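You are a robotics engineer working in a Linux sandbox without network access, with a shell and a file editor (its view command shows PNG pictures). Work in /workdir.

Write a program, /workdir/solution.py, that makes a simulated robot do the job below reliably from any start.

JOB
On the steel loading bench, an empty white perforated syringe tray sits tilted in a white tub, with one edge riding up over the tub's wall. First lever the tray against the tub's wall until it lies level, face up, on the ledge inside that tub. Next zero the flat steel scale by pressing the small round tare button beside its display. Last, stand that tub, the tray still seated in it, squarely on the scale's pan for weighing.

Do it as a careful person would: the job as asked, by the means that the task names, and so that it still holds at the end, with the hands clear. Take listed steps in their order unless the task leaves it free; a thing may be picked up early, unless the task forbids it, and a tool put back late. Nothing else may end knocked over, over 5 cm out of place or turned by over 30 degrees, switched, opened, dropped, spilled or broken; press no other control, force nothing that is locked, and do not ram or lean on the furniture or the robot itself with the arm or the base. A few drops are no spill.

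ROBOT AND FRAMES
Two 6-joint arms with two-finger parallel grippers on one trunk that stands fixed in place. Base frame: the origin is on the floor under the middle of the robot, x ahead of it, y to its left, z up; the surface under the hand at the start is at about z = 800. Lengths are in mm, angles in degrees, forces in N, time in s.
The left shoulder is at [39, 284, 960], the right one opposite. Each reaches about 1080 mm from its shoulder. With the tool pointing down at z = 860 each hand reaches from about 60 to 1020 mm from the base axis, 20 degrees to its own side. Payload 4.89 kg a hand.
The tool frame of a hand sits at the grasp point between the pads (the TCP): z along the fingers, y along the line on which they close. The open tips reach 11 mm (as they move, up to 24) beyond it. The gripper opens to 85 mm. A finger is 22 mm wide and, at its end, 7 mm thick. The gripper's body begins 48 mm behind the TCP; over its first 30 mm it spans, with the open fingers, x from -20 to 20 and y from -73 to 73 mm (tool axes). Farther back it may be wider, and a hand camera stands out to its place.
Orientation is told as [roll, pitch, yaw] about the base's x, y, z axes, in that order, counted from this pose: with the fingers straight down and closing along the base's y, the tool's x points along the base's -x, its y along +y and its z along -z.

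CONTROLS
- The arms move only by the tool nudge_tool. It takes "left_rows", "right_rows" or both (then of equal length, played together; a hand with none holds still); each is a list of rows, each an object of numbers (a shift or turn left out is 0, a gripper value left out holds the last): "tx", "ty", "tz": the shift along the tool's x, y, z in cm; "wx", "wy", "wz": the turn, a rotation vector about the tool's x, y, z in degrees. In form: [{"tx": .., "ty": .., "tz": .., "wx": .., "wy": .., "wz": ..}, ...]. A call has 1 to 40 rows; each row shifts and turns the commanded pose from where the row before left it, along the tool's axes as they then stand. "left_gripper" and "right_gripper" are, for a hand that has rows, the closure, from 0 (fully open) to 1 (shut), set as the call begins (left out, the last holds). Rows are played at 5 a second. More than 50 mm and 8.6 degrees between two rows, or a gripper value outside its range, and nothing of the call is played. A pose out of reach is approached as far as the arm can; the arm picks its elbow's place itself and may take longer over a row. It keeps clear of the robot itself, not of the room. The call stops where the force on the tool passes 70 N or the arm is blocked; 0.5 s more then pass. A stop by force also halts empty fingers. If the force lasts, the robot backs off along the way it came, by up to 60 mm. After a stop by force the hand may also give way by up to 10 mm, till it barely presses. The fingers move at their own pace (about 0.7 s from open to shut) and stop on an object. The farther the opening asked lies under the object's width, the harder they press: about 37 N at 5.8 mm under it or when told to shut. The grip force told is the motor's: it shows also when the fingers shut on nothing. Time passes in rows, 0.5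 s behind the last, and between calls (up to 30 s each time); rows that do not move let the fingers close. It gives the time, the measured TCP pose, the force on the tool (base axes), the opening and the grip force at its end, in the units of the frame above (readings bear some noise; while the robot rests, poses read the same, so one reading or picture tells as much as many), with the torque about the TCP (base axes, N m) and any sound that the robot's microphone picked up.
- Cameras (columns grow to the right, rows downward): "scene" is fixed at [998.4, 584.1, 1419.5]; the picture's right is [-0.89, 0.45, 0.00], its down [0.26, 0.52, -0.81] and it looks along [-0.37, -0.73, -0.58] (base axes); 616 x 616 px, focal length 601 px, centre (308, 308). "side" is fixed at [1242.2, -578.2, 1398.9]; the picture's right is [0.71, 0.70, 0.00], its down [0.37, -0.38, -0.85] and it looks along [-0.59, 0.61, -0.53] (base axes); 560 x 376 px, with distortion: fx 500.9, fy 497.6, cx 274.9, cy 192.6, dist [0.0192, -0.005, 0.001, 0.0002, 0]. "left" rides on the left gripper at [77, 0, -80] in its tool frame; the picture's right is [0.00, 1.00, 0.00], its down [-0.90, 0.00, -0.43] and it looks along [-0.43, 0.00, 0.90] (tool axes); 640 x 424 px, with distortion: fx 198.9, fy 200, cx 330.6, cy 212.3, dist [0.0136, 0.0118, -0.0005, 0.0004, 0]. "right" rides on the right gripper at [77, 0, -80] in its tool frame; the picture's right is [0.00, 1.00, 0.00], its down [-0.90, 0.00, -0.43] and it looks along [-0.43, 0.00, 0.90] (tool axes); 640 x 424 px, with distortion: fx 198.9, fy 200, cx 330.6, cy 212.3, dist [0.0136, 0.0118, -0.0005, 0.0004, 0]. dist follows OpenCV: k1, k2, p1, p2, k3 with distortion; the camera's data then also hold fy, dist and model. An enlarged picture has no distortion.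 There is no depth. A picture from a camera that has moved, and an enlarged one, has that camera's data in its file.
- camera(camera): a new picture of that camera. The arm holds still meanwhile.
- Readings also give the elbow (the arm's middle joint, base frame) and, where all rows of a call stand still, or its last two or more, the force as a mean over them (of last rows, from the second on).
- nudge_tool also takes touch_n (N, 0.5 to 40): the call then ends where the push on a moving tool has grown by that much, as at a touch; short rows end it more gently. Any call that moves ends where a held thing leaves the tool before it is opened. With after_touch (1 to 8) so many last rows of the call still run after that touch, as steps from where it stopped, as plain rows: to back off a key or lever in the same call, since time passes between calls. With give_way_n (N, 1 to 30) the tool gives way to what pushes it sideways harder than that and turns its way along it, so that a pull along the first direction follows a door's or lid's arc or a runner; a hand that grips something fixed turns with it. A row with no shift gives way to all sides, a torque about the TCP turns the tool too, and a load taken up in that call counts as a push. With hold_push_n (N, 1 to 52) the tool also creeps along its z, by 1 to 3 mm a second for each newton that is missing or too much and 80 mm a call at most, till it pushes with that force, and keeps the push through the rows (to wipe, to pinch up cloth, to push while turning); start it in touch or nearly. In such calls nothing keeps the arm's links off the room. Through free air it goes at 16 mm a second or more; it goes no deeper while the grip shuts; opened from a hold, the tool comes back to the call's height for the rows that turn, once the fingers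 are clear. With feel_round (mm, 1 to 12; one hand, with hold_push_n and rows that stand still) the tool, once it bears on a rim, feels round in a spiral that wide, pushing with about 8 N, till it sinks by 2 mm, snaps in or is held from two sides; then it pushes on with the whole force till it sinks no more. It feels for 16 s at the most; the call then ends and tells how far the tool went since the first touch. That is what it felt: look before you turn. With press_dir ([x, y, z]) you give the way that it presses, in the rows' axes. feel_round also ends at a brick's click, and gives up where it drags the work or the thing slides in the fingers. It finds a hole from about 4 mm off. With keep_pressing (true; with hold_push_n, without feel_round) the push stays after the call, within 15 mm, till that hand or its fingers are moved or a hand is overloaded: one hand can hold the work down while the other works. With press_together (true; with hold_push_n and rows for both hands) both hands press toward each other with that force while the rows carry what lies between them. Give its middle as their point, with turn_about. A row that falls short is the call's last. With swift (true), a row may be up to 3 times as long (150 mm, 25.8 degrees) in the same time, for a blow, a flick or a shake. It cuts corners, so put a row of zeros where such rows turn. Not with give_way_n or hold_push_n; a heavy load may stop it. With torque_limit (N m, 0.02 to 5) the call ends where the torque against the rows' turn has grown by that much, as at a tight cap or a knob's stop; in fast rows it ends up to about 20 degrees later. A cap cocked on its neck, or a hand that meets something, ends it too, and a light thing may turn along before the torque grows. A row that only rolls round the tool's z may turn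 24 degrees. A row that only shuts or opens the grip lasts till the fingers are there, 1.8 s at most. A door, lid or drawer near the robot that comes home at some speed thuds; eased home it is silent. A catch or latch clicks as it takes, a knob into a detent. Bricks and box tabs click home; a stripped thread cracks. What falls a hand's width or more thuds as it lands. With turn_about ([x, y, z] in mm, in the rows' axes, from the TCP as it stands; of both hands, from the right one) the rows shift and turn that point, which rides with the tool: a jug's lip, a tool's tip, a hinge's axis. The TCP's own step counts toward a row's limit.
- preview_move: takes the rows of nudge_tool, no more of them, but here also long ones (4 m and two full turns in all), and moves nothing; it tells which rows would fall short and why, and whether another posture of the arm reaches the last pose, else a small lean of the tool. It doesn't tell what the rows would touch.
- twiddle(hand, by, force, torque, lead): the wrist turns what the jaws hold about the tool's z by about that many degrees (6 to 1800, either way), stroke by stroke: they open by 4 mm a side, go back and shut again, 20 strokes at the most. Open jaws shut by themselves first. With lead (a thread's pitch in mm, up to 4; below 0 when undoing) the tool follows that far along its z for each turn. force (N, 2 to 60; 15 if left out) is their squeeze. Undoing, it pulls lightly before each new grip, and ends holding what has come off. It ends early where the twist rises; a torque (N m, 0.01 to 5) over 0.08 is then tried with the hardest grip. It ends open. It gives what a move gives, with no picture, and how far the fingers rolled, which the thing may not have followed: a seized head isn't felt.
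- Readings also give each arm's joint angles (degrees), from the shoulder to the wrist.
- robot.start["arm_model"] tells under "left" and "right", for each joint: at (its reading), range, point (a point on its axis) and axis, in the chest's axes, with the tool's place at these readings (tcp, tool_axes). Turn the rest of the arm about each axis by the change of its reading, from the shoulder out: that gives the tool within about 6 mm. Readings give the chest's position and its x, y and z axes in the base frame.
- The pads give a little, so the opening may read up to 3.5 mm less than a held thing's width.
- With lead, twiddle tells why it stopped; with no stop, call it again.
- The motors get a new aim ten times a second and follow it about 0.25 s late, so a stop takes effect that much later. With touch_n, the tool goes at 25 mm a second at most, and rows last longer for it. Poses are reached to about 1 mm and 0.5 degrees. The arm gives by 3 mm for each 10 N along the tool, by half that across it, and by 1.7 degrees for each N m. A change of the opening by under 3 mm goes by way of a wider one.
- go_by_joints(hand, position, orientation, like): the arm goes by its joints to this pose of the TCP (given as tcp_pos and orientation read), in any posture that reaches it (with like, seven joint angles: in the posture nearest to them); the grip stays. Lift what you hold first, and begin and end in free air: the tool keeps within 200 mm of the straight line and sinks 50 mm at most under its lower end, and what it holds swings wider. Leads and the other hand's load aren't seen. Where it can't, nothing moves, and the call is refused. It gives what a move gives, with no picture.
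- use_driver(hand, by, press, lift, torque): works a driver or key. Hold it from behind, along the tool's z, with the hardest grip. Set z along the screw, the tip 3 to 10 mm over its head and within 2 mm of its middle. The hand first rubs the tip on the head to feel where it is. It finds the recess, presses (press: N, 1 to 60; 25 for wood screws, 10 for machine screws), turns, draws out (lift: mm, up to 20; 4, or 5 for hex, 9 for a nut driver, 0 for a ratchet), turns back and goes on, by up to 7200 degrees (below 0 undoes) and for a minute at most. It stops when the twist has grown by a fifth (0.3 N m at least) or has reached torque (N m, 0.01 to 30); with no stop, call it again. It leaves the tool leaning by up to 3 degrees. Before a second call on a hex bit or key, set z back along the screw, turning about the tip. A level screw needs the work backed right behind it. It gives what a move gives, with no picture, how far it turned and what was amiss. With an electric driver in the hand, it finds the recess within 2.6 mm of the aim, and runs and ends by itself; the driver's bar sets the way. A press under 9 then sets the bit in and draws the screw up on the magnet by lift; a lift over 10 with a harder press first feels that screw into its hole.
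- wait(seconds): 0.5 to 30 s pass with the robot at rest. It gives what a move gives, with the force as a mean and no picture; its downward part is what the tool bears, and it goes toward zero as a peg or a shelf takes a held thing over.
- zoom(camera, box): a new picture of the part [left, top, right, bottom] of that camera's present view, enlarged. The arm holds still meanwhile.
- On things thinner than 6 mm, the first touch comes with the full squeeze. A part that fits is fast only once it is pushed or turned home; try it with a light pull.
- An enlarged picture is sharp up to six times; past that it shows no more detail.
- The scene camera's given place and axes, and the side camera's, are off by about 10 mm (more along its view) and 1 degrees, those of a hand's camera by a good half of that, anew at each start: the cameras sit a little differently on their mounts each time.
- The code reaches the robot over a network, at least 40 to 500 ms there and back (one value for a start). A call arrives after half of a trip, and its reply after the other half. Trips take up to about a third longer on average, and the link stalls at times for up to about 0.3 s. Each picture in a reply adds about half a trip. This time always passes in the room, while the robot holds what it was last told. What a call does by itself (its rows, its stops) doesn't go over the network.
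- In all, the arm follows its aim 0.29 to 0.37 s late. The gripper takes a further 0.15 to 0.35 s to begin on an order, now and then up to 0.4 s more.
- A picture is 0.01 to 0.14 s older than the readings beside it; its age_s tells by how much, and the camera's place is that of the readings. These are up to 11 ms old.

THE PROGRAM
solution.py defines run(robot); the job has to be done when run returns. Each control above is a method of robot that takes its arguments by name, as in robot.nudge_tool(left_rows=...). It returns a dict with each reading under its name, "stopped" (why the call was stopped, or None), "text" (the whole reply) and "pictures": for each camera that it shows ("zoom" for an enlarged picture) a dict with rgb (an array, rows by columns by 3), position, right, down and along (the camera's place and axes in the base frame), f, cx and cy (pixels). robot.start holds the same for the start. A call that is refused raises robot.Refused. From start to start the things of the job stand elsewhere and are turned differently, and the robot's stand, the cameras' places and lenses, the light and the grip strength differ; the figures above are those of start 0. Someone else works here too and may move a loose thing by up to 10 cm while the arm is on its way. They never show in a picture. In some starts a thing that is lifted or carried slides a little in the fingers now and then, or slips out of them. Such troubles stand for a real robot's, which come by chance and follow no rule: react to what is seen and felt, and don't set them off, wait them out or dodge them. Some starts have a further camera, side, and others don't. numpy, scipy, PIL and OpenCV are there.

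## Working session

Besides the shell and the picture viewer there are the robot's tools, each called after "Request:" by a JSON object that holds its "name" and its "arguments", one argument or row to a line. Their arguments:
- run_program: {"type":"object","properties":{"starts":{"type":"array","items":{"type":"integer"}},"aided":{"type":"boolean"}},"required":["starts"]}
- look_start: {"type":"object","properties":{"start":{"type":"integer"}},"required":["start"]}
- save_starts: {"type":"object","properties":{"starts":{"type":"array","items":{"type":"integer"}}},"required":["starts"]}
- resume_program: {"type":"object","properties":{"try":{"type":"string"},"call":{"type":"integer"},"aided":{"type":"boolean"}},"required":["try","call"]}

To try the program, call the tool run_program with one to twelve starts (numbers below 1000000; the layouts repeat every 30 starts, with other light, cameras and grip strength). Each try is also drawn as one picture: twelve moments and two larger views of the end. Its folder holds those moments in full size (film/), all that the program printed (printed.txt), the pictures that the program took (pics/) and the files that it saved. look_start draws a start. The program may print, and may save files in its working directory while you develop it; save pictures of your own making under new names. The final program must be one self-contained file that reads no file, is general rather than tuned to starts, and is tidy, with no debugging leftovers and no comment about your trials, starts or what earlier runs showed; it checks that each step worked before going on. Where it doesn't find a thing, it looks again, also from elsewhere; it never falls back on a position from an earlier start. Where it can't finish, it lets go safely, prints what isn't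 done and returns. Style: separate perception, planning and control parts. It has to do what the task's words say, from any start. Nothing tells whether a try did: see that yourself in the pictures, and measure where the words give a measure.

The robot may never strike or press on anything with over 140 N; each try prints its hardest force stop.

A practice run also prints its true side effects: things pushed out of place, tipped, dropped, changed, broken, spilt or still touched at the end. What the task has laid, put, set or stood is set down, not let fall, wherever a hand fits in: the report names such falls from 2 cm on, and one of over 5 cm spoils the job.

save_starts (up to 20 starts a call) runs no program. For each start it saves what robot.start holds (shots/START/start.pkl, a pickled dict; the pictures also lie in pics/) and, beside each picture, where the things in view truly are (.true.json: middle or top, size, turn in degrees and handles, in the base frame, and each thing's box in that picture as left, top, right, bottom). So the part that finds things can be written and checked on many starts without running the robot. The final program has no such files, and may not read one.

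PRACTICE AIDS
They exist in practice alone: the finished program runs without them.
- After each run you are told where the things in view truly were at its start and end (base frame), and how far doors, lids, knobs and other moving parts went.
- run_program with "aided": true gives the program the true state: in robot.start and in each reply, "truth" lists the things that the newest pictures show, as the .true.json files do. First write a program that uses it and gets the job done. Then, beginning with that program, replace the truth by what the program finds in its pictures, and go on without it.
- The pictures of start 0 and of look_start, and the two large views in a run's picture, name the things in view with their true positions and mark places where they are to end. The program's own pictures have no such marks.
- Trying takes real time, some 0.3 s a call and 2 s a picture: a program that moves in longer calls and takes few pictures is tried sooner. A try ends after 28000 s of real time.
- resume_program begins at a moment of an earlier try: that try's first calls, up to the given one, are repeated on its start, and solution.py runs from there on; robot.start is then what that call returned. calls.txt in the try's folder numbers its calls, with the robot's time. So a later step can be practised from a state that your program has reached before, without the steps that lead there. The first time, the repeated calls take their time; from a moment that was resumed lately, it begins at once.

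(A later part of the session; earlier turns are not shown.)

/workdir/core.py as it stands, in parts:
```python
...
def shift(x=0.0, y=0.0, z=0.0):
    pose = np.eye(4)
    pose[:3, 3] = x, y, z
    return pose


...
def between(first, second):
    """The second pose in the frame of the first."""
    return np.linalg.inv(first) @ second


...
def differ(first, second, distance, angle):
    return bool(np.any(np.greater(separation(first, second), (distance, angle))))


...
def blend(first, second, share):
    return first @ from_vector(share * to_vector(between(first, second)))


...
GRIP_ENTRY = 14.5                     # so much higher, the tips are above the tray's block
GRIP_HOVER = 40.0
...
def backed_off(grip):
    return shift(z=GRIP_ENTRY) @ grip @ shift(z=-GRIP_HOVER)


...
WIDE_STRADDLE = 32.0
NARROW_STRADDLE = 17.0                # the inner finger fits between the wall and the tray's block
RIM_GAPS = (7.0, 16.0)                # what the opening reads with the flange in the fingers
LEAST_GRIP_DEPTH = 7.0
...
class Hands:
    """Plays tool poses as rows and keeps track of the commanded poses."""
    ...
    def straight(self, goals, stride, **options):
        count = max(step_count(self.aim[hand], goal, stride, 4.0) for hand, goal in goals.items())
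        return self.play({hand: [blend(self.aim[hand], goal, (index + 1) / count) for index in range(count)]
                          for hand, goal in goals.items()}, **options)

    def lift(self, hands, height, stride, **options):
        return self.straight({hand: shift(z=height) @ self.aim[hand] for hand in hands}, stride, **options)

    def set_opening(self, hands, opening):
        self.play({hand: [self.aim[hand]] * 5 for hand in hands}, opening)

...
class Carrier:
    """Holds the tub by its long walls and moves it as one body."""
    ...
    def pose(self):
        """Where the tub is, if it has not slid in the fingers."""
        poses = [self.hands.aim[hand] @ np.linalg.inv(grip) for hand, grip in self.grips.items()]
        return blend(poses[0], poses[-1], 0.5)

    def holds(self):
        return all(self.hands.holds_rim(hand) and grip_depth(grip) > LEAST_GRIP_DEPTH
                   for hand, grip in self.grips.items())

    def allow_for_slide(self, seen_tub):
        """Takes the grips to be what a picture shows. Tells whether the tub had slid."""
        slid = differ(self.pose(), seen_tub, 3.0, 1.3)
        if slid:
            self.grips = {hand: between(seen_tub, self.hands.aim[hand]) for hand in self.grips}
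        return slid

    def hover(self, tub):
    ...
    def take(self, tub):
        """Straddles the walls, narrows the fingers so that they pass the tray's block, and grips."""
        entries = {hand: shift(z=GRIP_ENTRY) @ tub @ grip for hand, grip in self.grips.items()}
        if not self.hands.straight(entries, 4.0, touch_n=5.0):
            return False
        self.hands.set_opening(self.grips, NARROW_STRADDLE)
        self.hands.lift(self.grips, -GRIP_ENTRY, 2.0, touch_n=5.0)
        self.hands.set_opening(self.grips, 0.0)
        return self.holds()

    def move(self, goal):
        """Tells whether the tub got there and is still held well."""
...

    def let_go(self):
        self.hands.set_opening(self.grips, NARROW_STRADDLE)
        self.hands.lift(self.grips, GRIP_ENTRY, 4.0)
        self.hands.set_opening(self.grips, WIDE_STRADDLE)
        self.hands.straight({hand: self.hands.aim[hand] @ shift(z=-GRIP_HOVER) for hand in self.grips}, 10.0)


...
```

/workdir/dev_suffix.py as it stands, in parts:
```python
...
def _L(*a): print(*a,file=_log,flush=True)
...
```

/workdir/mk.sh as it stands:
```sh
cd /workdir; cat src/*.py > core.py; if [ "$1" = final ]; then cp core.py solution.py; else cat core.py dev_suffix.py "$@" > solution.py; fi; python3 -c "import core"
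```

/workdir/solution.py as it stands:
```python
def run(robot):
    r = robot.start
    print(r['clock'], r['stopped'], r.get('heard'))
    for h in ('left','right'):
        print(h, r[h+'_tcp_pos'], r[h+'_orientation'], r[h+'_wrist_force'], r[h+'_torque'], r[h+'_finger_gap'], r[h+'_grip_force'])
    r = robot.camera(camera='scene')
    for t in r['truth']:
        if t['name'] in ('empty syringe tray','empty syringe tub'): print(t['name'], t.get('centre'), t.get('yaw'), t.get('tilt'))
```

View /workdir/tmp/m2.png

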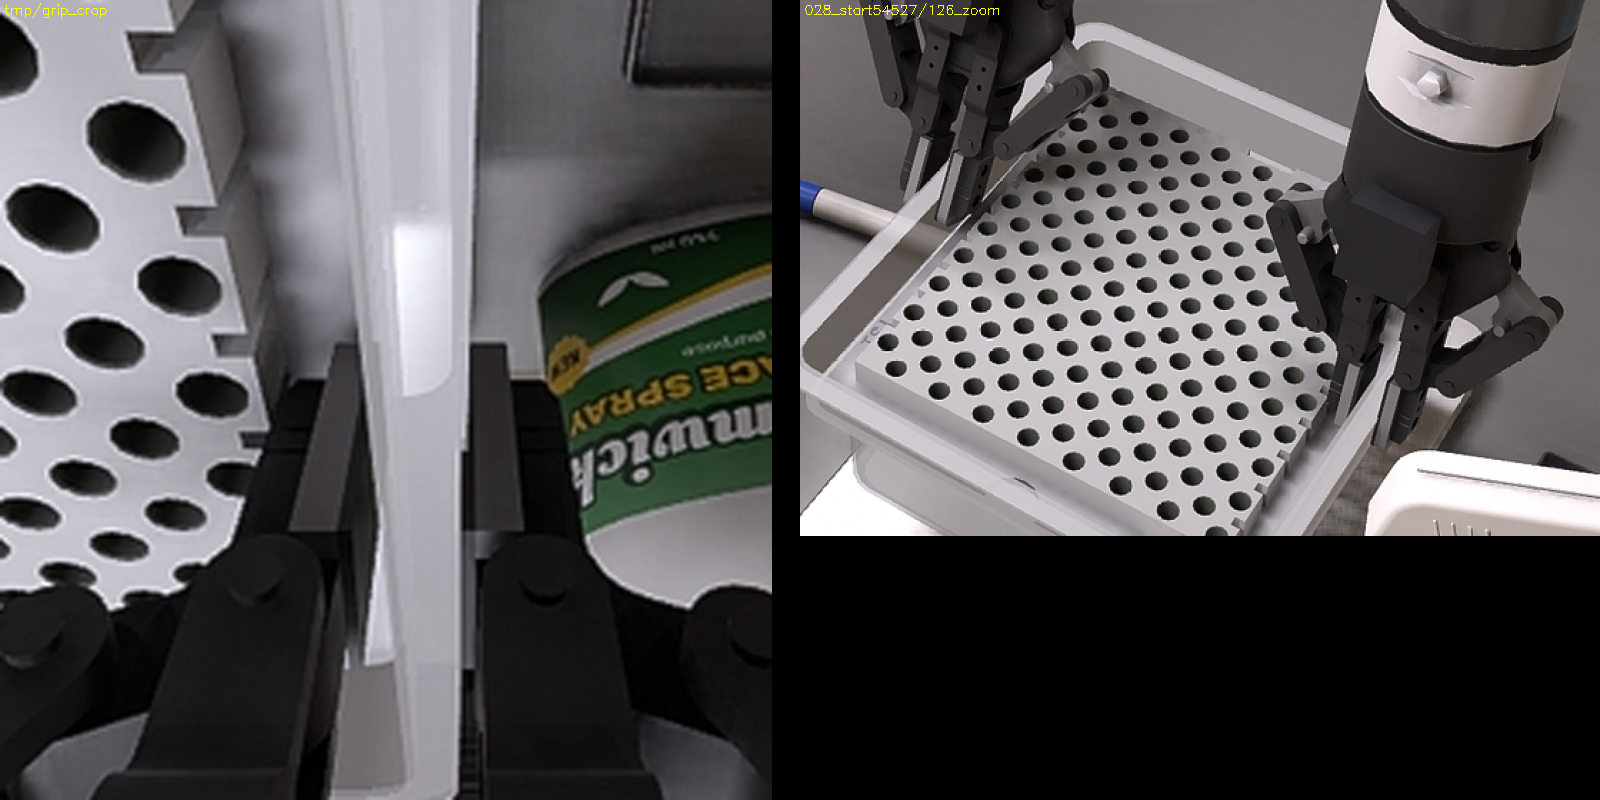

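```bash
cd /workdir && cat > x_rel.py <<'E'
def run(robot):
    class A: pass
    spy=robot
    hands=Hands(spy,None)
    def tru(r=None):
        r=robot.camera(camera='scene')
        return ' '.join('%s%s y%s t%s'%(t['name'][-4:],[int(v) for v in t['centre']],t['yaw'],t['tilt']) for t in r['truth'] if t['name'] in ('empty syringe tray','empty syringe tub'))
    home=dict(hands.aim)
    first=True
    for off in (0,1,2,3,4,-1,-2,-3,-4):
        hands.set_opening(['left'],17.0)
        if first: print([k for k in hands.readings if 'left' in k]); print(hands.readings['text'][:900]); first=False
        hands.straight({'left':shift(y=off)@home['left']},1.0)
        hands.set_opening(['left'],17.0)
        r=hands.readings
        print('off',off,'F',r['left_wrist_force'],r['right_wrist_force'],'sp',round(r['left_tcp_pos'][1]-r['right_tcp_pos'][1],1),tru())
        for h in (7,7,7,7):
            hands.lift(['left'],h,4.0); r=hands.readings
            print('    up',r['left_wrist_force'],tru(),r.get('heard'))
        hands.straight({'left':shift(z=28)@home['left']},2.0)
        hands.straight({'left':home['left']},2.0,touch_n=8.0)
        hands.set_opening(['left'],0.0)
E
cat core.py x_rel.py > solution.py
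```

```text
(no output)
```

Request:
{"name": "resume_program", "arguments": {
  "try": "028_start54527",
  "call": 75,
  "aided": true
}}

```text
start 54527: the program ran to its end; ended at 310 s after 135 calls; force stops 0; side effects: tub empty is still touched; picture: runs/033_start54527/film.png
truly, at the start (base frame, mm): empty syringe tray middle [418.0, -254.0, 900.0], turned -22.0 degrees; seat of tub A438 top [501.0, -287.0, 866.0], turned -22.0 degrees; tare button middle [794.0, 43.0, 819.0], slid to -0.0 (shut 0.0, open 2.0); empty syringe tub middle [501.0, -287.0, 848.0], turned -22.0 degrees; kitchen scale pan top [938.0, 121.0, 818.0], turned -90.0 degrees; sponge middle [610.0, 151.0, 816.0]; magnifying glass middle [615.0, 346.0, 809.0], turned -85.0 degrees; tip cap middle [627.0, -633.0, 808.0], turned -87.0 degrees; sound sample syringe middle [661.0, -632.0, 809.0], turned -87.0 degrees; tip cap middle [627.0, -661.0, 808.0], turned -92.0 degrees; sound sample syringe middle [661.0, -662.0, 809.0], turned -92.0 degrees; glass syringe middle [843.0, -584.0, 854.0], turned -90.0 degrees; steel sample dish middle [660.0, -680.0, 811.0], turned -90.0 degrees; glass syringe middle [843.0, -604.0, 854.0], turned -90.0 degrees; tip cap middle [627.0, -698.0, 808.0], turned -88.0 degrees; glass syringe middle [855.0, -594.0, 854.0], turned -90.0 degrees
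truly, at the end (base frame, mm): empty syringe tray middle [935.0, 121.0, 894.0], turned 0.0 degrees; seat of tub A438 top [938.0, 124.0, 884.0], turned 0.0 degrees; tare button middle [794.0, 43.0, 819.0], slid to -0.0 (shut 0.0, open 2.0); empty syringe tub middle [938.0, 123.0, 867.0], turned 0.0 degrees; spray bottle middle [1030.0, 321.0, 935.0], turned -70.0 degrees; reject pot lid middle [990.0, -120.0, 916.0], turned -90.0 degrees; reject pot middle [990.0, -120.0, 859.0], turned -90.0 degrees; bench scale middle [920.0, 121.0, 809.0], turned -90.0 degrees; felt marker middle [865.0, -84.0, 808.0], turned 8.0 degrees; ink pad middle [885.0, 341.0, 808.0], turned -90.0 degrees; spray bottle trigger middle [1018.0, 356.0, 1025.0], turned to -0.0 degrees (shut 0.0, open 20.0); marker cap middle [872.0, -137.0, 808.0], turned 8.0 degrees; rubber stamp middle [870.0, 471.0, 839.0], turned -90.0 degrees; batch card middle [730.0, 371.0, 800.0], turned -86.0 degrees; rinse bottle middle [1000.0, 501.0, 868.0], turned -90.0 degrees; magnifying glass middle [615.0, 346.0, 809.0], turned -85.0 degrees
truly, parts that move: tare button slides from 0 (shut) to 2 (open) mm: -0 at the start, -0 to -0 on the way, -0 at the end; spray bottle trigger turns from 0 (shut) to 20 (open) degrees: -0 at the start, -0 to -0 on the way, -0 at the end
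 0.0, -0.3] tray[935, 121, 894] y0.0 t0  tub[938, 124, 867] y0.0 t0 None
    up [-0.4, 1.0, 1.1] tray[935, 121, 894] y0.0 t0  tub[938, 124, 867] y0.0 t0 None
    up [-0.7, 0.3, -0.6] tray[935, 121, 894] y0.0 t0  tub[938, 124, 867] y0.0 t0 None
off 4 F [-0.5, 0.2, 0.2] [-1.3, 0.2, -0.1] sp 232.5 tray[935, 121, 894] y0.0 t0  tub[938, 124, 867] y0.0 t0
    up [-0.4, -0.7, 0.9] tray[935, 121, 894] y0.0 t0  tub[937, 124, 867] y0.0 t0 None
    up [0.2, 0.4, 0.0] tray[935, 121, 894] y0.0 t0  tub[938, 124, 867] y0.0 t0 None
    up [-1.1, -0.7, 0.3] tray[935, 121, 894] y0.0 t0  tub[938, 124, 867] y0.0 t0 None
    up [-0.8, 0.3, -0.2] tray[935, 121, 894] y0.0 t0  tub[938, 124, 867] y0.0 t0 None
off -1 F [-0.5, -0.4, 0.2] [0.6, -0.9, 0.8] sp 228.0 tray[935, 121, 894] y0.0 t0  tub[938, 124, 867] y0.0 t0
    up [-0.2, 0.0, -0.8] tray[935, 121, 894] y0.0 t0  tub[938, 124, 867] y0.0 t0 None
    up [0.4, -0.6, -0.4] tray[935, 121, 894] y0.0 t0  tub[938, 124, 867] y0.0 t0 None
    up [-0.4, -0.6, -0.1] tray[935, 121, 894] y0.0 t0  tub[938, 123, 867] y0.0 t0 None
    up [-0.2, -0.3, 0.2] tray[935, 121, 894] y0.0 t0  tub[938, 124, 867] y0.0 t0 None
off -2 F [-0.5, 1.2, -1.0] [-0.1, -1.1, -0.3] sp 227.8 tray[935, 121, 894] y0.0 t0  tub[938, 123, 867] y0.0 t0
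    up [0.7, 3.1, -1.3] tray[935, 121, 898] y0.0 t2  tub[938, 123, 867] y0.0 t0 None
    up [0.5, 1.8, -0.1] tray[935, 122, 894] y0.0 t0  tub[938, 123, 867] y0.0 t0 None
    up [-0.3, 1.0, -1.5] tray[935, 122, 894] y0.0 t0  tub[938, 123, 867] y0.0 t0 None
    up [0.0, -0.2, -0.1] tray[935, 122, 894] y0.0 t0  tub[938, 124, 867] y0.0 t0 None
off -3 F [0.0, 2.1, 2.2] [0.7, -3.2, -0.1] sp 227.2 tray[935, 121, 894] y0.0 t0  tub[938, 123, 867] y0.0 t0
    up [-0.8, 2.4, -1.6] tray[935, 121, 894] y0.0 t0  tub[938, 123, 867] y0.0 t0 None
    up [0.2, 2.2, -0.6] tray[935, 121, 894] y0.0 t0  tub[938, 123, 867] y0.0 t0 None
    up [-0.8, 2.8, -0.9] tray[935, 121, 894] y0.0 t0  tub[938, 123, 867] y0.0 t0 None
    up [-0.1, 1.5, -0.3] tray[935, 121, 894] y0.0 t0  tub[938, 124, 867] y0.0 t0 None
off -4 F [0.6, 2.5, 0.5] [1.2, -2.3, -0.1] sp 227.3 tray[935, 121, 894] y0.0 t0  tub[938, 123, 867] y0.0 t0
    up [0.1, 3.8, -2.3] tray[935, 121, 894] y0.0 t0  tub[938, 123, 867] y0.0 t0 None
    up [0.4, 3.2, -2.5] tray[935, 121, 894] y0.0 t0  tub[938, 123, 867] y0.0 t0 None
    up [0.3, 3.0, -1.5] tray[935, 121, 894] y0.0 t0  tub[938, 123, 867] y0.0 t0 None
    up [0.2, -0.2, 0.4] tray[935, 122, 894] y0.0 t0  tub[937, 124, 867] y0.0 t0 None
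```

```bash
cd /workdir && head -c 3600 runs/033_start54527/printed.txt
```

```text
['left_tcp_pos', 'left_orientation', 'left_wrist_force', 'left_mean force', 'left_torque', 'left_finger_gap', 'left_grip_force', 'left_joint angles', 'left_elbow', "left joints allow a turn about the tool's z of"]
clock: 138.8
left_tcp_pos: [939.6, 238.1, 916.7]
left_orientation: [-0.2, -13.8, 0.4]
left_wrist_force: [-0.6, -0.5, 0.1]
left_mean force: [-0.3, 0.39, 0.08]
left_torque: [0.02, -0.05, 0.02]
left_finger_gap: 17.3
left_grip_force: 0.1
left_joint angles: [3.3, 55.2, 0.0, 45.8, 114.7, 90.7, 3.6]
left_elbow: [408.4, 391.7, 1204.0]
right_tcp_pos: [936.6, 8.7, 918.7]
right_orientation: [0.4, -28.1, 0.2]
right_wrist_force: [-0.3, 0.2, -0.6]
right_mean force: [0.66, 0.1, -0.5]
right_torque: [0.15, 0.02, 0.05]
right_finger_gap: 12.2
right_grip_force: 38.6
right_joint angles: [20.4, 65.1, 0.0, 32.5, 124.4, 99.0, 18.0]
right_elbow: [417.2, -277.3, 1141.4]
left joints allow a turn about the tool's z of: [170.0, -170.0]
chest position: [-0.1, -0.1, 960.1]
chest axes: [[1.0, 0.0, 0.0], [0.0, 1.0, 0.0], [0.0, 0.0, 1.0]]
off 0 F [0.1, -0.2, -0.1] [-0.6, 0.9, -0.8] sp 229.3 tray[936, 122, 894] y0.0 t0  tub[938, 123, 867] y0.0 t0
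    up [0.0, -0.1, 0.2] tray[936, 122, 894] y0.0 t0  tub[938, 123, 867] y0.0 t0 None
    up [-0.3, -0.3, 0.5] tray[936, 122, 894] y0.0 t0  tub[938, 123, 867] y0.0 t0 None
    up [0.7, 0.0, 1.2] tray[936, 122, 894] y0.0 t0  tub[938, 123, 867] y0.0 t0 None
    up [-0.1, 0.2, 0.5] tray[936, 122, 894] y0.0 t0  tub[938, 123, 867] y0.0 t0 None
off 1 F [0.4, -0.3, 0.4] [0.5, 0.4, -0.3] sp 228.8 tray[936, 121, 894] y0.0 t0  tub[938, 124, 867] y0.0 t0
    up [-0.1, -1.1, 0.8] tray[936, 121, 894] y0.0 t0  tub[938, 124, 867] y0.0 t0 None
    up [0.6, -0.1, -0.3] tray[936, 121, 894] y0.0 t0  tub[938, 124, 867] y0.0 t0 None
    up [-0.2, -0.7, -0.1] tray[936, 121, 894] y0.0 t0  tub[938, 124, 867] y0.0 t0 None
    up [0.0, 0.2, 0.7] tray[936, 121, 894] y0.0 t0  tub[938, 124, 867] y0.0 t0 None
off 2 F [0.2, 0.3, -0.3] [-1.4, -0.4, 0.6] sp 230.4 tray[936, 121, 894] y0.0 t0  tub[938, 124, 867] y0.0 t0
    up [0.6, -0.2, 0.2] tray[936, 121, 894] y0.0 t0  tub[938, 124, 867] y0.0 t0 None
    up [0.1, 0.3, 0.3] tray[936, 121, 894] y0.0 t0  tub[938, 124, 867] y0.0 t0 None
    up [-0.7, 0.4, 0.9] tray[936, 121, 894] y0.0 t0  tub[938, 124, 867] y0.0 t0 None
    up [0.0, 0.6, 0.6] tray[936, 121, 894] y0.0 t0  tub[938, 124, 867] y0.0 t0 None
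off 3 F [0.7, 0.3, 0.6] [0.1, -0.1, -0.4] sp 231.9 tray[935, 121, 894] y0.0 t0  tub[938, 124, 867] y0.0 t0
    up [0.0, -0.5, -0.2] tray[935, 121, 894] y0.0 t0  tub[938, 124, 867] y0.0 t0 None
    up [0.1, 0.0, -0.3] tray[935, 121, 894] y0.0 t0  tub[938, 124, 867] y0.0 t0 None
    up [-0.4, 1.0, 1.1] tray[935, 121, 894] y0.0 t0  tub[938, 124, 867] y0.0 t0 None
    up [-0.7, 0.3, -0.6] tray[935, 121, 894] y0.0 t0  tub[938, 124, 867] y0.0 t0 None
off 4 F [-0.5, 0.2, 0.2] [-1.3, 0.2, -0.1] sp 232.5 tray[935, 121, 894] y0.0 t0  tub[938, 124, 867] y0.0 t0
    up [-0.4, -0.7, 0.9] tray[935, 121, 894] y0.0 t0  tub[937, 124, 867] y0.0 t0 None
    up [0.2, 0.4, 0.0] tray[935, 121, 894] y0.0 t0  tub[938, 124, 867] y0.0 t0 None
    up [-1.1, -0.7, 0.3] tray[935, 121, 894] y0.0 t0  tub[938, 124, 867] y0.0 t0 None
    up [-0.8, 0.3, -0.2] tray[935, 121, 894] y0.0 t0  tub[938, 124, 867] y0.0 t0 None
off -1 F [-0.5, -0.4, 0.2] [0.6, -0.9, 0.8] sp 228.0 tray[935, 121, 894] y0.0 t0  tub[938, 124, 867] y0.0 t0
    up [-0.2, 0.0, -0.8] tray[935, 121, 894] y0.0 t0  tub[938, 124, 867] y0.0 t0 None
    up [0.4, -0.6, -0.4] tray[935, 121, 894] y0.0 t0  tub[938, 124, 867] y0.0 t0 None
    up [-0.4, -0.6, -0.1] tray[935, 121, 894
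```

```bash
cd /workdir && cat edit.py && ls src && python3 - <<'E'
import glob
def sub(a,b):
    n=0
    for f in glob.glob('src/*.py'):
        s=open(f).read()
        if a in s: n+=s.count(a); open(f,'w').write(s.replace(a,b))
    assert n==1,(n,a)
sub('''NARROW_STRADDLE = 17.0                # the inner finger fits between the wall and the tray's block
''','''NARROW_STRADDLE = 15.0                # both inner fingers pass between the walls and the tray's block
LOOSE_STRADDLE = 17.0                 # one inner finger does, as the tray can give way to it
''')
sub('''    def allow_for_slide(self, seen_tub):
        """Takes the grips to be what a picture shows. Tells whether the tub had slid."""
        slid = differ(self.pose(), seen_tub, 3.0, 1.3)
        if slid:
            self.grips = {hand: between(seen_tub, self.hands.aim[hand]) for hand in self.grips}
        return slid
''','''    def note_grips(self, tub):
        self.grips = {hand: between(tub, self.hands.aim[hand]) for hand in self.grips}

    def allow_for_slide(self, seen_tub):
        """Takes the grips to be what a picture shows. Tells whether the tub had slid."""
        slid = differ(self.pose(), seen_tub, 3.0, 1.3)
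        if slid:
            self.note_grips(seen_tub)
        return slid
''')
sub('''        self.hands.set_opening(self.grips, 0.0)
        return self.holds()
''','''        self.hands.set_opening(self.grips, 0.0)
        self.note_grips(tub)
        return self.holds()
''')
sub('''    def let_go(self):
        self.hands.set_opening(self.grips, NARROW_STRADDLE)
        self.hands.lift(self.grips, GRIP_ENTRY, 4.0)
        self.hands.set_opening(self.grips, WIDE_STRADDLE)
        self.hands.straight({hand: self.hands.aim[hand] @ shift(z=-GRIP_HOVER) for hand in self.grips}, 10.0)
''','''    def let_go(self):
        """One hand after the other, so that the opening inner fingers cannot clamp the tray between them."""
        for hand in self.grips:
            self.hands.set_opening([hand], LOOSE_STRADDLE)
            self.hands.straight({hand: backed_off(self.hands.aim[hand])}, 5.0)
''')
E
cat > x_watch.py <<'E'
def _let_go(self):
    for hand in self.grips:
        _L('RELEASE',hand)
        self.hands.set_opening([hand], LOOSE_STRADDLE)
        _L('   MEAN',self.hands.readings[hand+'_mean force'])
        a=self.hands.aim[hand]; b=backed_off(a)
        for s in (0.25,0.5,1.0): self.hands.straight({hand: blend(a,b,s)}, 5.0)
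    _L('RELEASED')
Carrier.let_go=_let_go
E
sh mk.sh x_watch.py
```

```text
def sub(f,*pairs):
    s=open(f).read()
    for a,b in zip(pairs[::2],pairs[1::2]):
        assert s.count(a)==1,(f,a,s.count(a)); s=s.replace(a,b)
    open(f,'w').write(s)
def cut(f,a,b,new):
    s=open(f).read(); i=s.index(a); j=s.index(b,i) if b else len(s)
    open(f,'w').write(s[:i]+new+s[j:])
a_head.py
b_perc.py
c_scale.py
d_plan.py
e_ctrl.py
f_job.py
```

Request:
{"name": "run_program", "arguments": {
  "starts": [54527,1024,1025,1028,5,19,15,23,4,6],
  "aided": true
}}

```text
start 54527: the program ran to its end; ended at 169 s after 91 calls; force stops 0; side effects: none; picture: runs/034_start54527/film.png
truly, at the start (base frame, mm): empty syringe tray middle [418.0, -254.0, 900.0], turned -22.0 degrees; seat of tub A438 top [501.0, -287.0, 866.0], turned -22.0 degrees; tare button middle [794.0, 43.0, 819.0], slid to -0.0 (shut 0.0, open 2.0); empty syringe tub middle [501.0, -287.0, 848.0], turned -22.0 degrees; kitchen scale pan top [938.0, 121.0, 818.0], turned -90.0 degrees; sponge middle [610.0, 151.0, 816.0]; magnifying glass middle [615.0, 346.0, 809.0], turned -85.0 degrees; tip cap middle [627.0, -633.0, 808.0], turned -87.0 degrees; sound sample syringe middle [661.0, -632.0, 809.0], turned -87.0 degrees; tip cap middle [627.0, -661.0, 808.0], turned -92.0 degrees; sound sample syringe middle [661.0, -662.0, 809.0], turned -92.0 degrees; glass syringe middle [843.0, -584.0, 854.0], turned -90.0 degrees; steel sample dish middle [660.0, -680.0, 811.0], turned -90.0 degrees; glass syringe middle [843.0, -604.0, 854.0], turned -90.0 degrees; tip cap middle [627.0, -698.0, 808.0], turned -88.0 degrees; glass syringe middle [855.0, -594.0, 854.0], turned -90.0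 degrees
truly, at the end (base frame, mm): empty syringe tray middle [936.0, 122.0, 893.0], turned 0.0 degrees; seat of tub A438 top [938.0, 123.0, 884.0], turned 0.0 degrees; tare button middle [794.0, 43.0, 819.0], slid to -0.0 (shut 0.0, open 2.0); empty syringe tub middle [938.0, 123.0, 866.0], turned 0.0 degrees; kitchen scale pan top [938.0, 121.0, 818.0], turned -90.0 degrees; tip cap middle [627.0, -633.0, 808.0], turned -87.0 degrees; tip cap middle [627.0, -661.0, 808.0], turned -92.0 degrees; tip cap middle [627.0, -698.0, 808.0], turned -88.0 degrees; sound sample syringe middle [661.0, -632.0, 809.0], turned -87.0 degrees; tip cap middle [628.0, -724.0, 808.0], turned -94.0 degrees; sound sample syringe middle [661.0, -662.0, 809.0], turned -92.0 degrees; steel sample dish middle [660.0, -680.0, 811.0], turned -90.0 degrees; wiping cloth middle [678.0, 618.0, 801.0], its own corners [[575.0, 718.0, 803.0], [576.0, 521.0, 801.0], [774.0, 521.0, 801.0], [773.0, 719.0, 802.0]], 100% lying open; sound sample syringe middle [661.0, -697.0, 809.0], turned -88.0 degrees; cracked sample syringe middle [661.0, -727.0, 809.0], turned -94.0 degrees; magnifying glass middle [615.0, 346.0, 809.0], turned -85.0 degrees
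truly, parts that move: tare button slides from 0 (shut) to 2 (open) mm: -0 at the start, -0 to 1.5 on the way, -0 at the end; spray bottle trigger turns from 0 (shut) to 20 (open) degrees: -0 at the start, -0 to -0 on the way, -0 at the end
The tray is seated, the scale is zeroed and the tub stands on its pan.

start 1024: the program ran to its end; ended at 151 s after 87 calls; force stops 0; side effects: none; picture: runs/034_start1024/film.png
truly, at the start (base frame, mm): empty syringe tray middle [562.0, -132.0, 900.0], turned -30.0 degrees; seat of tub A438 top [639.0, -176.0, 866.0], turned -30.0 degrees; tare button middle [793.0, 92.0, 819.0], slid to -0.0 (shut 0.0, open 2.0); empty syringe tub middle [639.0, -176.0, 848.0], turned -30.0 degrees; kitchen scale pan top [937.0, 170.0, 818.0], turned -90.0 degrees; sponge middle [609.0, 200.0, 816.0]; magnifying glass middle [614.0, 395.0, 809.0], turned -85.0 degrees; batch card middle [729.0, 420.0, 800.0], turned -86.0 degrees; ink pad middle [884.0, 390.0, 808.0], turned -90.0 degrees
truly, at the end (base frame, mm): empty syringe tray middle [937.0, 175.0, 893.0], turned 0.0 degrees; seat of tub A438 top [937.0, 172.0, 884.0], turned 0.0 degrees; tare button middle [793.0, 92.0, 819.0], slid to -0.0 (shut 0.0, open 2.0); empty syringe tub middle [937.0, 172.0, 866.0], turned 0.0 degrees; kitchen scale pan top [937.0, 170.0, 818.0], turned -90.0 degrees; magnifying glass middle [614.0, 395.0, 809.0], turned -85.0 degrees; tip cap middle [677.0, -661.0, 808.0], turned -92.0 degrees; tip cap middle [677.0, -698.0, 808.0], turned -88.0 degrees; tip cap middle [677.0, -725.0, 808.0], turned -94.0 degrees
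truly, parts that move: tare button slides from 0 (shut) to 2 (open) mm: -0 at the start, -0 to 1.5 on the way, -0 at the end
The tray is seated, the scale is zeroed and the tub stands on its pan.

start 1025: the program ran to its end; ended at 149 s after 84 calls; force stops 0; side effects: none; picture: runs/034_start1025/film.png
truly, at the start (base frame, mm): empty syringe tray middle [491.0, -235.0, 900.0], turned 54.0 degrees; seat of tub A438 top [544.0, -163.0, 866.0], turned 54.0 degrees; tare button middle [794.0, -8.0, 819.0], slid to -0.0 (shut 0.0, open 2.0); empty syringe tub middle [544.0, -163.0, 848.0], turned 54.0 degrees; kitchen scale pan top [938.0, 70.0, 818.0], turned -90.0 degrees; sponge middle [610.0, 100.0, 816.0]; magnifying glass middle [615.0, 295.0, 809.0], turned -85.0 degrees; batch card middle [730.0, 320.0, 800.0], turned -86.0 degrees
truly, at the end (base frame, mm): empty syringe tray middle [937.0, 68.0, 893.0], turned 0.0 degrees; seat of tub A438 top [938.0, 70.0, 884.0], turned 0.0 degrees; tare button middle [794.0, -8.0, 819.0], slid to -0.0 (shut 0.0, open 2.0); empty syringe tub middle [938.0, 70.0, 866.0], turned 0.0 degrees; kitchen scale pan top [938.0, 70.0, 818.0], turned -90.0 degrees; tip cap middle [627.0, -684.0, 808.0], turned -87.0 degrees; tip cap middle [627.0, -711.0, 808.0], turned -92.0 degrees; wiping cloth middle [678.0, 568.0, 801.0], its own corners [[575.0, 668.0, 803.0], [576.0, 471.0, 801.0], [774.0, 471.0, 801.0], [773.0, 668.0, 802.0]], 100% lying open; sound sample syringe middle [661.0, -682.0, 809.0], turned -87.0 degrees; tip cap middle [627.0, -748.0, 808.0], turned -88.0 degrees; sound sample syringe middle [661.0, -712.0, 809.0], turned -92.0 degrees; steel sample dish middle [660.0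, -730.0, 811.0], turned -90.0 degrees; sound sample syringe middle [661.0, -747.0, 809.0], turned -88.0 degrees
truly, parts that move: tare button slides from 0 (shut) to 2 (open) mm: -0 at the start, -0 to 1.5 on the way, -0 at the end; spray bottle trigger turns from 0 (shut) to 20 (open) degrees: -0 at the start, -0 to -0 on the way, -0 at the end
The tray is seated, the scale is zeroed and the tub stands on its pan.

start 1028: the program ran to its end; ended at 162 s after 90 calls; force stops 0; side effects: none; picture: runs/034_start1028/film.png
truly, at the start (base frame, mm): empty syringe tray middle [425.0, -396.0, 900.0], turned 88.0 degrees; seat of tub A438 top [428.0, -307.0, 866.0], turned 88.0 degrees; tare button middle [749.0, 42.0, 819.0], slid to -0.0 (shut 0.0, open 2.0); empty syringe tub middle [428.0, -307.0, 848.0], turned 88.0 degrees; kitchen scale pan top [893.0, 120.0, 818.0], turned -90.0 degrees; sponge middle [565.0, 150.0, 816.0]; tip cap middle [627.0, -684.0, 808.0], turned -87.0 degrees; sound sample syringe middle [661.0, -682.0, 809.0], turned -87.0 degrees; tip cap middle [627.0, -711.0, 808.0], turned -92.0 degrees; sound sample syringe middle [661.0, -712.0, 809.0], turned -92.0 degrees; steel sample dish middle [660.0, -730.0, 811.0], turned -90.0 degrees; tip cap middle [627.0, -748.0, 808.0], turned -88.0 degrees; sound sample syringe middle [661.0, -747.0, 809.0], turned -88.0 degrees; tip cap middle [627.0, -775.0, 808.0], turned -94.0 degrees; magnifying glass middle [570.0, 345.0, 809.0], turned -85.0 degrees; cracked sample syringe middle [661.0, -777.0, 809.0], turned -94.0 degrees
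truly, at the end (base frame, mm): empty syringe tray middle [893.0, 122.0, 893.0], turned -179.0 degrees; seat of tub A438 top [892.0, 122.0, 884.0], turned -180.0 degrees; tare button middle [749.0, 42.0, 819.0], slid to -0.0 (shut 0.0, open 2.0); empty syringe tub middle [892.0, 122.0, 866.0], turned -180.0 degrees; kitchen scale pan top [893.0, 120.0, 818.0], turned -90.0 degrees; tip cap middle [627.0, -684.0, 808.0], turned -87.0 degrees; tip cap middle [627.0, -711.0, 808.0], turned -92.0 degrees; wiping cloth middle [678.0, 568.0, 801.0], its own corners [[575.0, 668.0, 803.0], [576.0, 471.0, 801.0], [774.0, 471.0, 801.0], [773.0, 668.0, 802.0]], 100% lying open; sound sample syringe middle [661.0, -682.0, 809.0], turned -87.0 degrees; magnifying glass middle [570.0, 345.0, 809.0], turned -85.0 degrees; tip cap middle [627.0, -748.0, 808.0], turned -88.0 degrees; sound sample syringe middle [661.0, -712.0, 809.0], turned -92.0 degrees; steel sample dish middle [660.0, -730.0, 811.0], turned -90.0 degrees; tip cap middle [627.0, -775.0, 808.0], turned -94.0 degrees; sound sample syringe middle [661.0, -747.0, 809.0], turned -88.0 degrees
truly, parts that move: tare button slides from 0 (shut) to 2 (open) mm: -0 at the start, -0 to 1.5 on the way, -0 at the end
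The tray is seated, the scale is zeroed and the tub stands on its pan.

start 5: the program ran to its end; ended at 165 s after 84 calls; force stops 0; side effects: none; picture: runs/034_start5/film.png
truly, at the start (base frame, mm): empty syringe tray middle [491.0, -235.0, 900.0], turned 54.0 degrees; seat of tub A438 top [544.0, -163.0, 866.0], turned 54.0 degrees; tare button middle [794.0, -8.0, 819.0], slid to -0.0 (shut 0.0, open 2.0); empty syringe tub middle [544.0, -163.0, 848.0], turned 54.0 degrees; kitchen scale pan top [938.0, 70.0, 818.0], turned -90.0 degrees; sponge middle [610.0, 100.0, 816.0]; magnifying glass middle [615.0, 295.0, 809.0], turned -85.0 degrees; marker cap middle [872.0, -187.0, 808.0], turned 8.0 degrees; felt marker middle [865.0, -134.0, 808.0], turned 8.0 degrees
truly, at the end (base frame, mm): empty syringe tray middle [938.0, 71.0, 893.0], turned 0.0 degrees; seat of tub A438 top [937.0, 71.0, 884.0], turned 0.0 degrees; tare button middle [794.0, -8.0, 819.0], slid to -0.0 (shut 0.0, open 2.0); empty syringe tub middle [937.0, 71.0, 866.0], turned 0.0 degrees; kitchen scale pan top [938.0, 70.0, 818.0], turned -90.0 degrees; tip cap middle [627.0, -684.0, 808.0], turned -87.0 degrees; tip cap middle [627.0, -711.0, 808.0], turned -92.0 degrees; wiping cloth middle [678.0, 568.0, 801.0], its own corners [[575.0, 668.0, 803.0], [576.0, 471.0, 801.0], [774.0, 471.0, 801.0], [773.0, 668.0, 802.0]], 100% lying open; sound sample syringe middle [661.0, -682.0, 809.0], turned -87.0 degrees; tip cap middle [627.0, -748.0, 808.0], turned -88.0 degrees; sound sample syringe middle [661.0, -712.0, 809.0], turned -92.0 degrees; steel sample dish middle [660.0, -730.0, 811.0], turned -90.0 degrees; tip cap middle [627.0, -775.0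, 808.0], turned -94.0 degrees; sound sample syringe middle [661.0, -747.0, 809.0], turned -88.0 degrees
truly, parts that move: tare button slides from 0 (shut) to 2 (open) mm: -0 at the start, -0 to 1.6 on the way, -0 at the end; spray bottle trigger turns from 0 (shut) to 20 (open) degrees: -0 at the start, -0 to -0 on the way, -0 at the end
The tray is seated, the scale is zeroed and the tub stands on its pan.

start 19: the program ran to its end; ended at 170 s after 87 calls; force stops 0; side effects: none; picture: runs/034_start19/film.png
truly, at the start (base frame, mm): empty syringe tray middle [596.0, -180.0, 900.0], turned -66.0 degrees; seat of tub A438 top [632.0, -261.0, 866.0], turned -66.0 degrees; tare button middle [794.0, 47.0, 819.0], slid to -0.0 (shut 0.0, open 2.0); empty syringe tub middle [632.0, -261.0, 848.0], turned -66.0 degrees; kitchen scale pan top [938.0, 125.0, 818.0], turned -90.0 degrees; sponge middle [610.0, 155.0, 816.0]; magnifying glass middle [615.0, 350.0, 809.0], turned -85.0 degrees
truly, at the end (base frame, mm): empty syringe tray middle [939.0, 126.0, 893.0], turned 0.0 degrees; seat of tub A438 top [941.0, 126.0, 884.0], turned 0.0 degrees; tare button middle [794.0, 47.0, 819.0], slid to -0.0 (shut 0.0, open 2.0); empty syringe tub middle [941.0, 126.0, 866.0], turned 0.0 degrees; kitchen scale pan top [938.0, 125.0, 818.0], turned -90.0 degrees; tip cap middle [627.0, -698.0, 808.0], turned -88.0 degrees; tip cap middle [627.0, -725.0, 808.0], turned -94.0 degrees; wiping cloth middle [678.0, 618.0, 801.0], its own corners [[575.0, 718.0, 803.0], [576.0, 521.0, 801.0], [774.0, 521.0, 801.0], [773.0, 718.0, 802.0]], 100% lying open; steel sample dish middle [660.0, -680.0, 811.0], turned -90.0 degrees; sound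 sample syringe middle [661.0, -697.0, 809.0], turned -88.0 degrees; cracked sample syringe middle [661.0, -727.0, 809.0], turned -94.0 degrees; magnifying glass middle [615.0, 350.0, 809.0], turned -85.0 degrees
truly, parts that move: tare button slides from 0 (shut) to 2 (open) mm: -0 at the start, -0 to 1.5 on the way, -0 at the end; spray bottle trigger turns from 0 (shut) to 20 (open) degrees: -0 at the start, -0 to -0 on the way, -0 at the end
The tray is seated, the scale is zeroed and the tub stands on its pan.

start 15: the program ran to its end; ended at 178 s after 94 calls; force stops 0; side effects: none; picture: runs/034_start15/film.png
truly, at the start (base frame, mm): empty syringe tray middle [575.0, -253.0, 900.0], turned 150.0 degrees; seat of tub A438 top [498.0, -209.0, 866.0], turned 150.0 degrees; tare button middle [794.0, 0.0, 819.0], slid to -0.0 (shut 0.0, open 2.0); empty syringe tub middle [498.0, -209.0, 848.0], turned 150.0 degrees; kitchen scale pan top [938.0, 78.0, 818.0], turned -90.0 degrees; sponge middle [610.0, 108.0, 816.0]; magnifying glass middle [615.0, 303.0, 809.0], turned -85.0 degrees; batch card middle [730.0, 328.0, 800.0], turned -86.0 degrees; ink pad middle [885.0, 298.0, 808.0], turned -90.0 degrees; spray bottle trigger middle [1018.0, 312.0, 1025.0], turned to -0.0 degrees (shut 0.0, open 20.0); sound sample syringe middle [661.0, -682.0, 809.0], turned -87.0 degrees; tip cap middle [627.0, -684.0, 808.0], turned -87.0 degrees; bench scale middle [920.0, 78.0, 809.0], turned -90.0 degrees
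truly, at the end (base frame, mm): empty syringe tray middle [938.0, 79.0, 893.0], turned 180.0 degrees; seat of tub A438 top [935.0, 78.0, 884.0], turned 180.0 degrees; tare button middle [794.0, 0.0, 819.0], slid to -0.0 (shut 0.0, open 2.0); empty syringe tub middle [935.0, 78.0, 866.0], turned 180.0 degrees; kitchen scale pan top [938.0, 78.0, 818.0], turned -90.0 degrees; tip cap middle [627.0, -684.0, 808.0], turned -87.0 degrees; tip cap middle [627.0, -711.0, 808.0], turned -92.0 degrees; wiping cloth middle [678.0, 568.0, 801.0], its own corners [[575.0, 668.0, 803.0], [576.0, 471.0, 801.0], [774.0, 471.0, 801.0], [773.0, 668.0, 802.0]], 100% lying open; sound sample syringe middle [661.0, -682.0, 809.0], turned -87.0 degrees; tip cap middle [627.0, -748.0, 808.0], turned -88.0 degrees; sound sample syringe middle [661.0, -712.0, 809.0], turned -92.0 degrees; steel sample dish middle [660.0, -730.0, 811.0], turned -90.0 degrees; tip cap middle [627.0, -775.0, 808.0], turned -94.0 degrees; sound sample syringe middle [661.0, -747.0, 809.0], turned -88.0 degrees
truly, parts that move: tare button slides from 0 (shut) to 2 (open) mm: -0 at the start, -0 to 1.5 on the way, -0 at the end; spray bottle trigger turns from 0 (shut) to 20 (open) degrees: -0 at the start, -0 to -0 on the way, -0 at the end
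The tray is seated, the scale is zeroed and the tub stands on its pan.

start 23: the program ran to its end; ended at 168 s after 90 calls; force stops 0; side effects: none; picture: runs/034_start23/film.png
truly, at the start (base frame, mm): empty syringe tray middle [669.0, -242.0, 900.0], turned -147.0 degrees; seat of tub A438 top [595.0, -291.0, 866.0], turned -147.0 degrees; tare button middle [765.0, 92.0, 819.0], slid to -0.0 (shut 0.0, open 2.0); empty syringe tub middle [595.0, -291.0, 848.0], turned -147.0 degrees; kitchen scale pan top [909.0, 170.0, 818.0], turned -90.0 degrees; sponge middle [581.0, 200.0, 816.0]; sound sample syringe middle [661.0, -632.0, 809.0], turned -87.0 degrees; tip cap middle [627.0, -634.0, 808.0], turned -87.0 degrees; tip cap middle [627.0, -661.0, 808.0], turned -92.0 degrees; sound sample syringe middle [661.0, -662.0, 809.0], turned -92.0 degrees; steel sample dish middle [660.0, -680.0, 811.0], turned -90.0 degrees; magnifying glass middle [586.0, 395.0, 809.0], turned -85.0 degrees; sound sample syringe middle [661.0, -697.0, 809.0], turned -88.0 degrees; tip cap middle [627.0, -698.0, 808.0], turned -88.0 degrees
truly, at the end (base frame, mm): empty syringe tray middle [912.0, 168.0, 893.0], turned 180.0 degrees; seat of tub A438 top [909.0, 168.0, 884.0], turned 180.0 degrees; tare button middle [765.0, 92.0, 819.0], slid to -0.0 (shut 0.0, open 2.0); empty syringe tub middle [909.0, 168.0, 866.0], turned 180.0 degrees; kitchen scale pan top [909.0, 170.0, 818.0], turned -90.0 degrees; tip cap middle [627.0, -634.0, 808.0], turned -87.0 degrees; tip cap middle [627.0, -661.0, 808.0], turned -92.0 degrees; tip cap middle [627.0, -698.0, 808.0], turned -88.0 degrees; sound sample syringe middle [661.0, -632.0, 809.0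], turned -87.0 degrees; magnifying glass middle [586.0, 395.0, 809.0], turned -85.0 degrees; sound sample syringe middle [661.0, -662.0, 809.0], turned -92.0 degrees; tip cap middle [627.0, -725.0, 808.0], turned -94.0 degrees; steel sample dish middle [660.0, -680.0, 811.0], turned -90.0 degrees; wiping cloth middle [678.0, 618.0, 801.0], its own corners [[575.0, 718.0, 803.0], [576.0, 521.0, 801.0], [774.0, 521.0, 801.0], [773.0, 718.0, 802.0]], 100% lying open; sound sample syringe middle [661.0, -697.0, 809.0], turned -88.0 degrees; cracked sample syringe middle [661.0, -727.0, 809.0], turned -94.0 degrees
truly, parts that move: tare button slides from 0 (shut) to 2 (open) mm: -0 at the start, -0 to 1.5 on the way, -0 at the end
The tray is seated, the scale is zeroed and the tub stands on its pan.

start 4: the program ran to its end; ended at 209 s after 116 calls; force stops 0; side effects: none; picture: runs/034_start4/film.png
truly, at the start (base frame, mm): empty syringe tray middle [562.0, -132.0, 900.0], turned -30.0 degrees; seat of tub A438 top [639.0, -176.0, 866.0], turned -30.0 degrees; tare button middle [793.0, 92.0, 819.0], slid to -0.0 (shut 0.0, open 2.0); empty syringe tub middle [639.0, -176.0, 848.0], turned -30.0 degrees; kitchen scale pan top [937.0, 170.0, 818.0], turned -90.0 degrees; sponge middle [609.0, 200.0, 816.0]; magnifying glass middle [614.0, 395.0, 809.0], turned -85.0 degrees; batch card middle [729.0, 420.0, 800.0], turned -86.0 degrees; bench scale middle [919.0, 170.0, 809.0], turned -90.0 degrees; ink pad middle [884.0, 390.0, 808.0], turned -90.0 degrees
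truly, at the end (base frame, mm): empty syringe tray middle [937.0, 177.0, 893.0], turned 0.0 degrees; seat of tub A438 top [939.0, 174.0, 884.0], turned 0.0 degrees; tare button middle [793.0, 92.0, 819.0], slid to -0.0 (shut 0.0, open 2.0); empty syringe tub middle [939.0, 174.0, 866.0], turned 0.0 degrees; kitchen scale pan top [937.0, 170.0, 818.0], turned -90.0 degrees; magnifying glass middle [614.0, 395.0, 809.0], turned -85.0 degrees; tip cap middle [677.0, -698.0, 808.0], turned -88.0 degrees; tip cap middle [678.0, -724.0, 808.0], turned -94.0 degrees
truly, parts that move: tare button slides from 0 (shut) to 2 (open) mm: -0 at the start, -0 to 1.6 on the way, -0 at the end; spray bottle trigger turns from 0 (shut) to 20 (open) degrees: -0 at the start, -0 to -0 on the way, -0 at the end
The tray is seated, the scale is zeroed and the tub stands on its pan.

start 6: the program ran to its end; ended at 168 s after 93 calls; force stops 0; side effects: none; picture: runs/034_start6/film.png
truly, at the start (base frame, mm): empty syringe tray middle [609.0, -350.0, 900.0], turned 3.0 degrees; seat of tub A438 top [698.0, -346.0, 866.0], turned 3.0 degrees; tare button middle [844.0, -8.0, 819.0], slid to -0.0 (shut 0.0, open 2.0); empty syringe tub middle [698.0, -346.0, 848.0], turned 3.0 degrees; kitchen scale pan top [988.0, 70.0, 818.0], turned -90.0 degrees; sponge middle [660.0, 100.0, 816.0]
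truly, at the end (base frame, mm): empty syringe tray middle [987.0, 74.0, 893.0], turned 0.0 degrees; seat of tub A438 top [990.0, 74.0, 884.0], turned 0.0 degrees; tare button middle [844.0, -8.0, 819.0], slid to -0.0 (shut 0.0, open 2.0); empty syringe tub middle [990.0, 74.0, 866.0], turned 0.0 degrees; kitchen scale pan top [988.0, 70.0, 818.0], turned -90.0 degrees; tip cap middle [677.0, -684.0, 808.0], turned -87.0 degrees; tip cap middle [677.0, -711.0, 808.0], turned -92.0 degrees; wiping cloth middle [728.0, 568.0, 801.0], its own corners [[625.0, 668.0, 803.0], [626.0, 471.0, 801.0], [824.0, 471.0, 801.0], [823.0, 668.0, 802.0]], 100% lying open
truly, parts that move: tare button slides from 0 (shut) to 2 (open) mm: -0 at the start, -0 to 1.6 on the way, -0 at the end; spray bottle trigger turns from 0 (shut) to 20 (open) degrees: -0 at the start, -0 to -0 on the way, -0 at the end
The tray is seated, the scale is zeroed and the tub stands on its pan.
```

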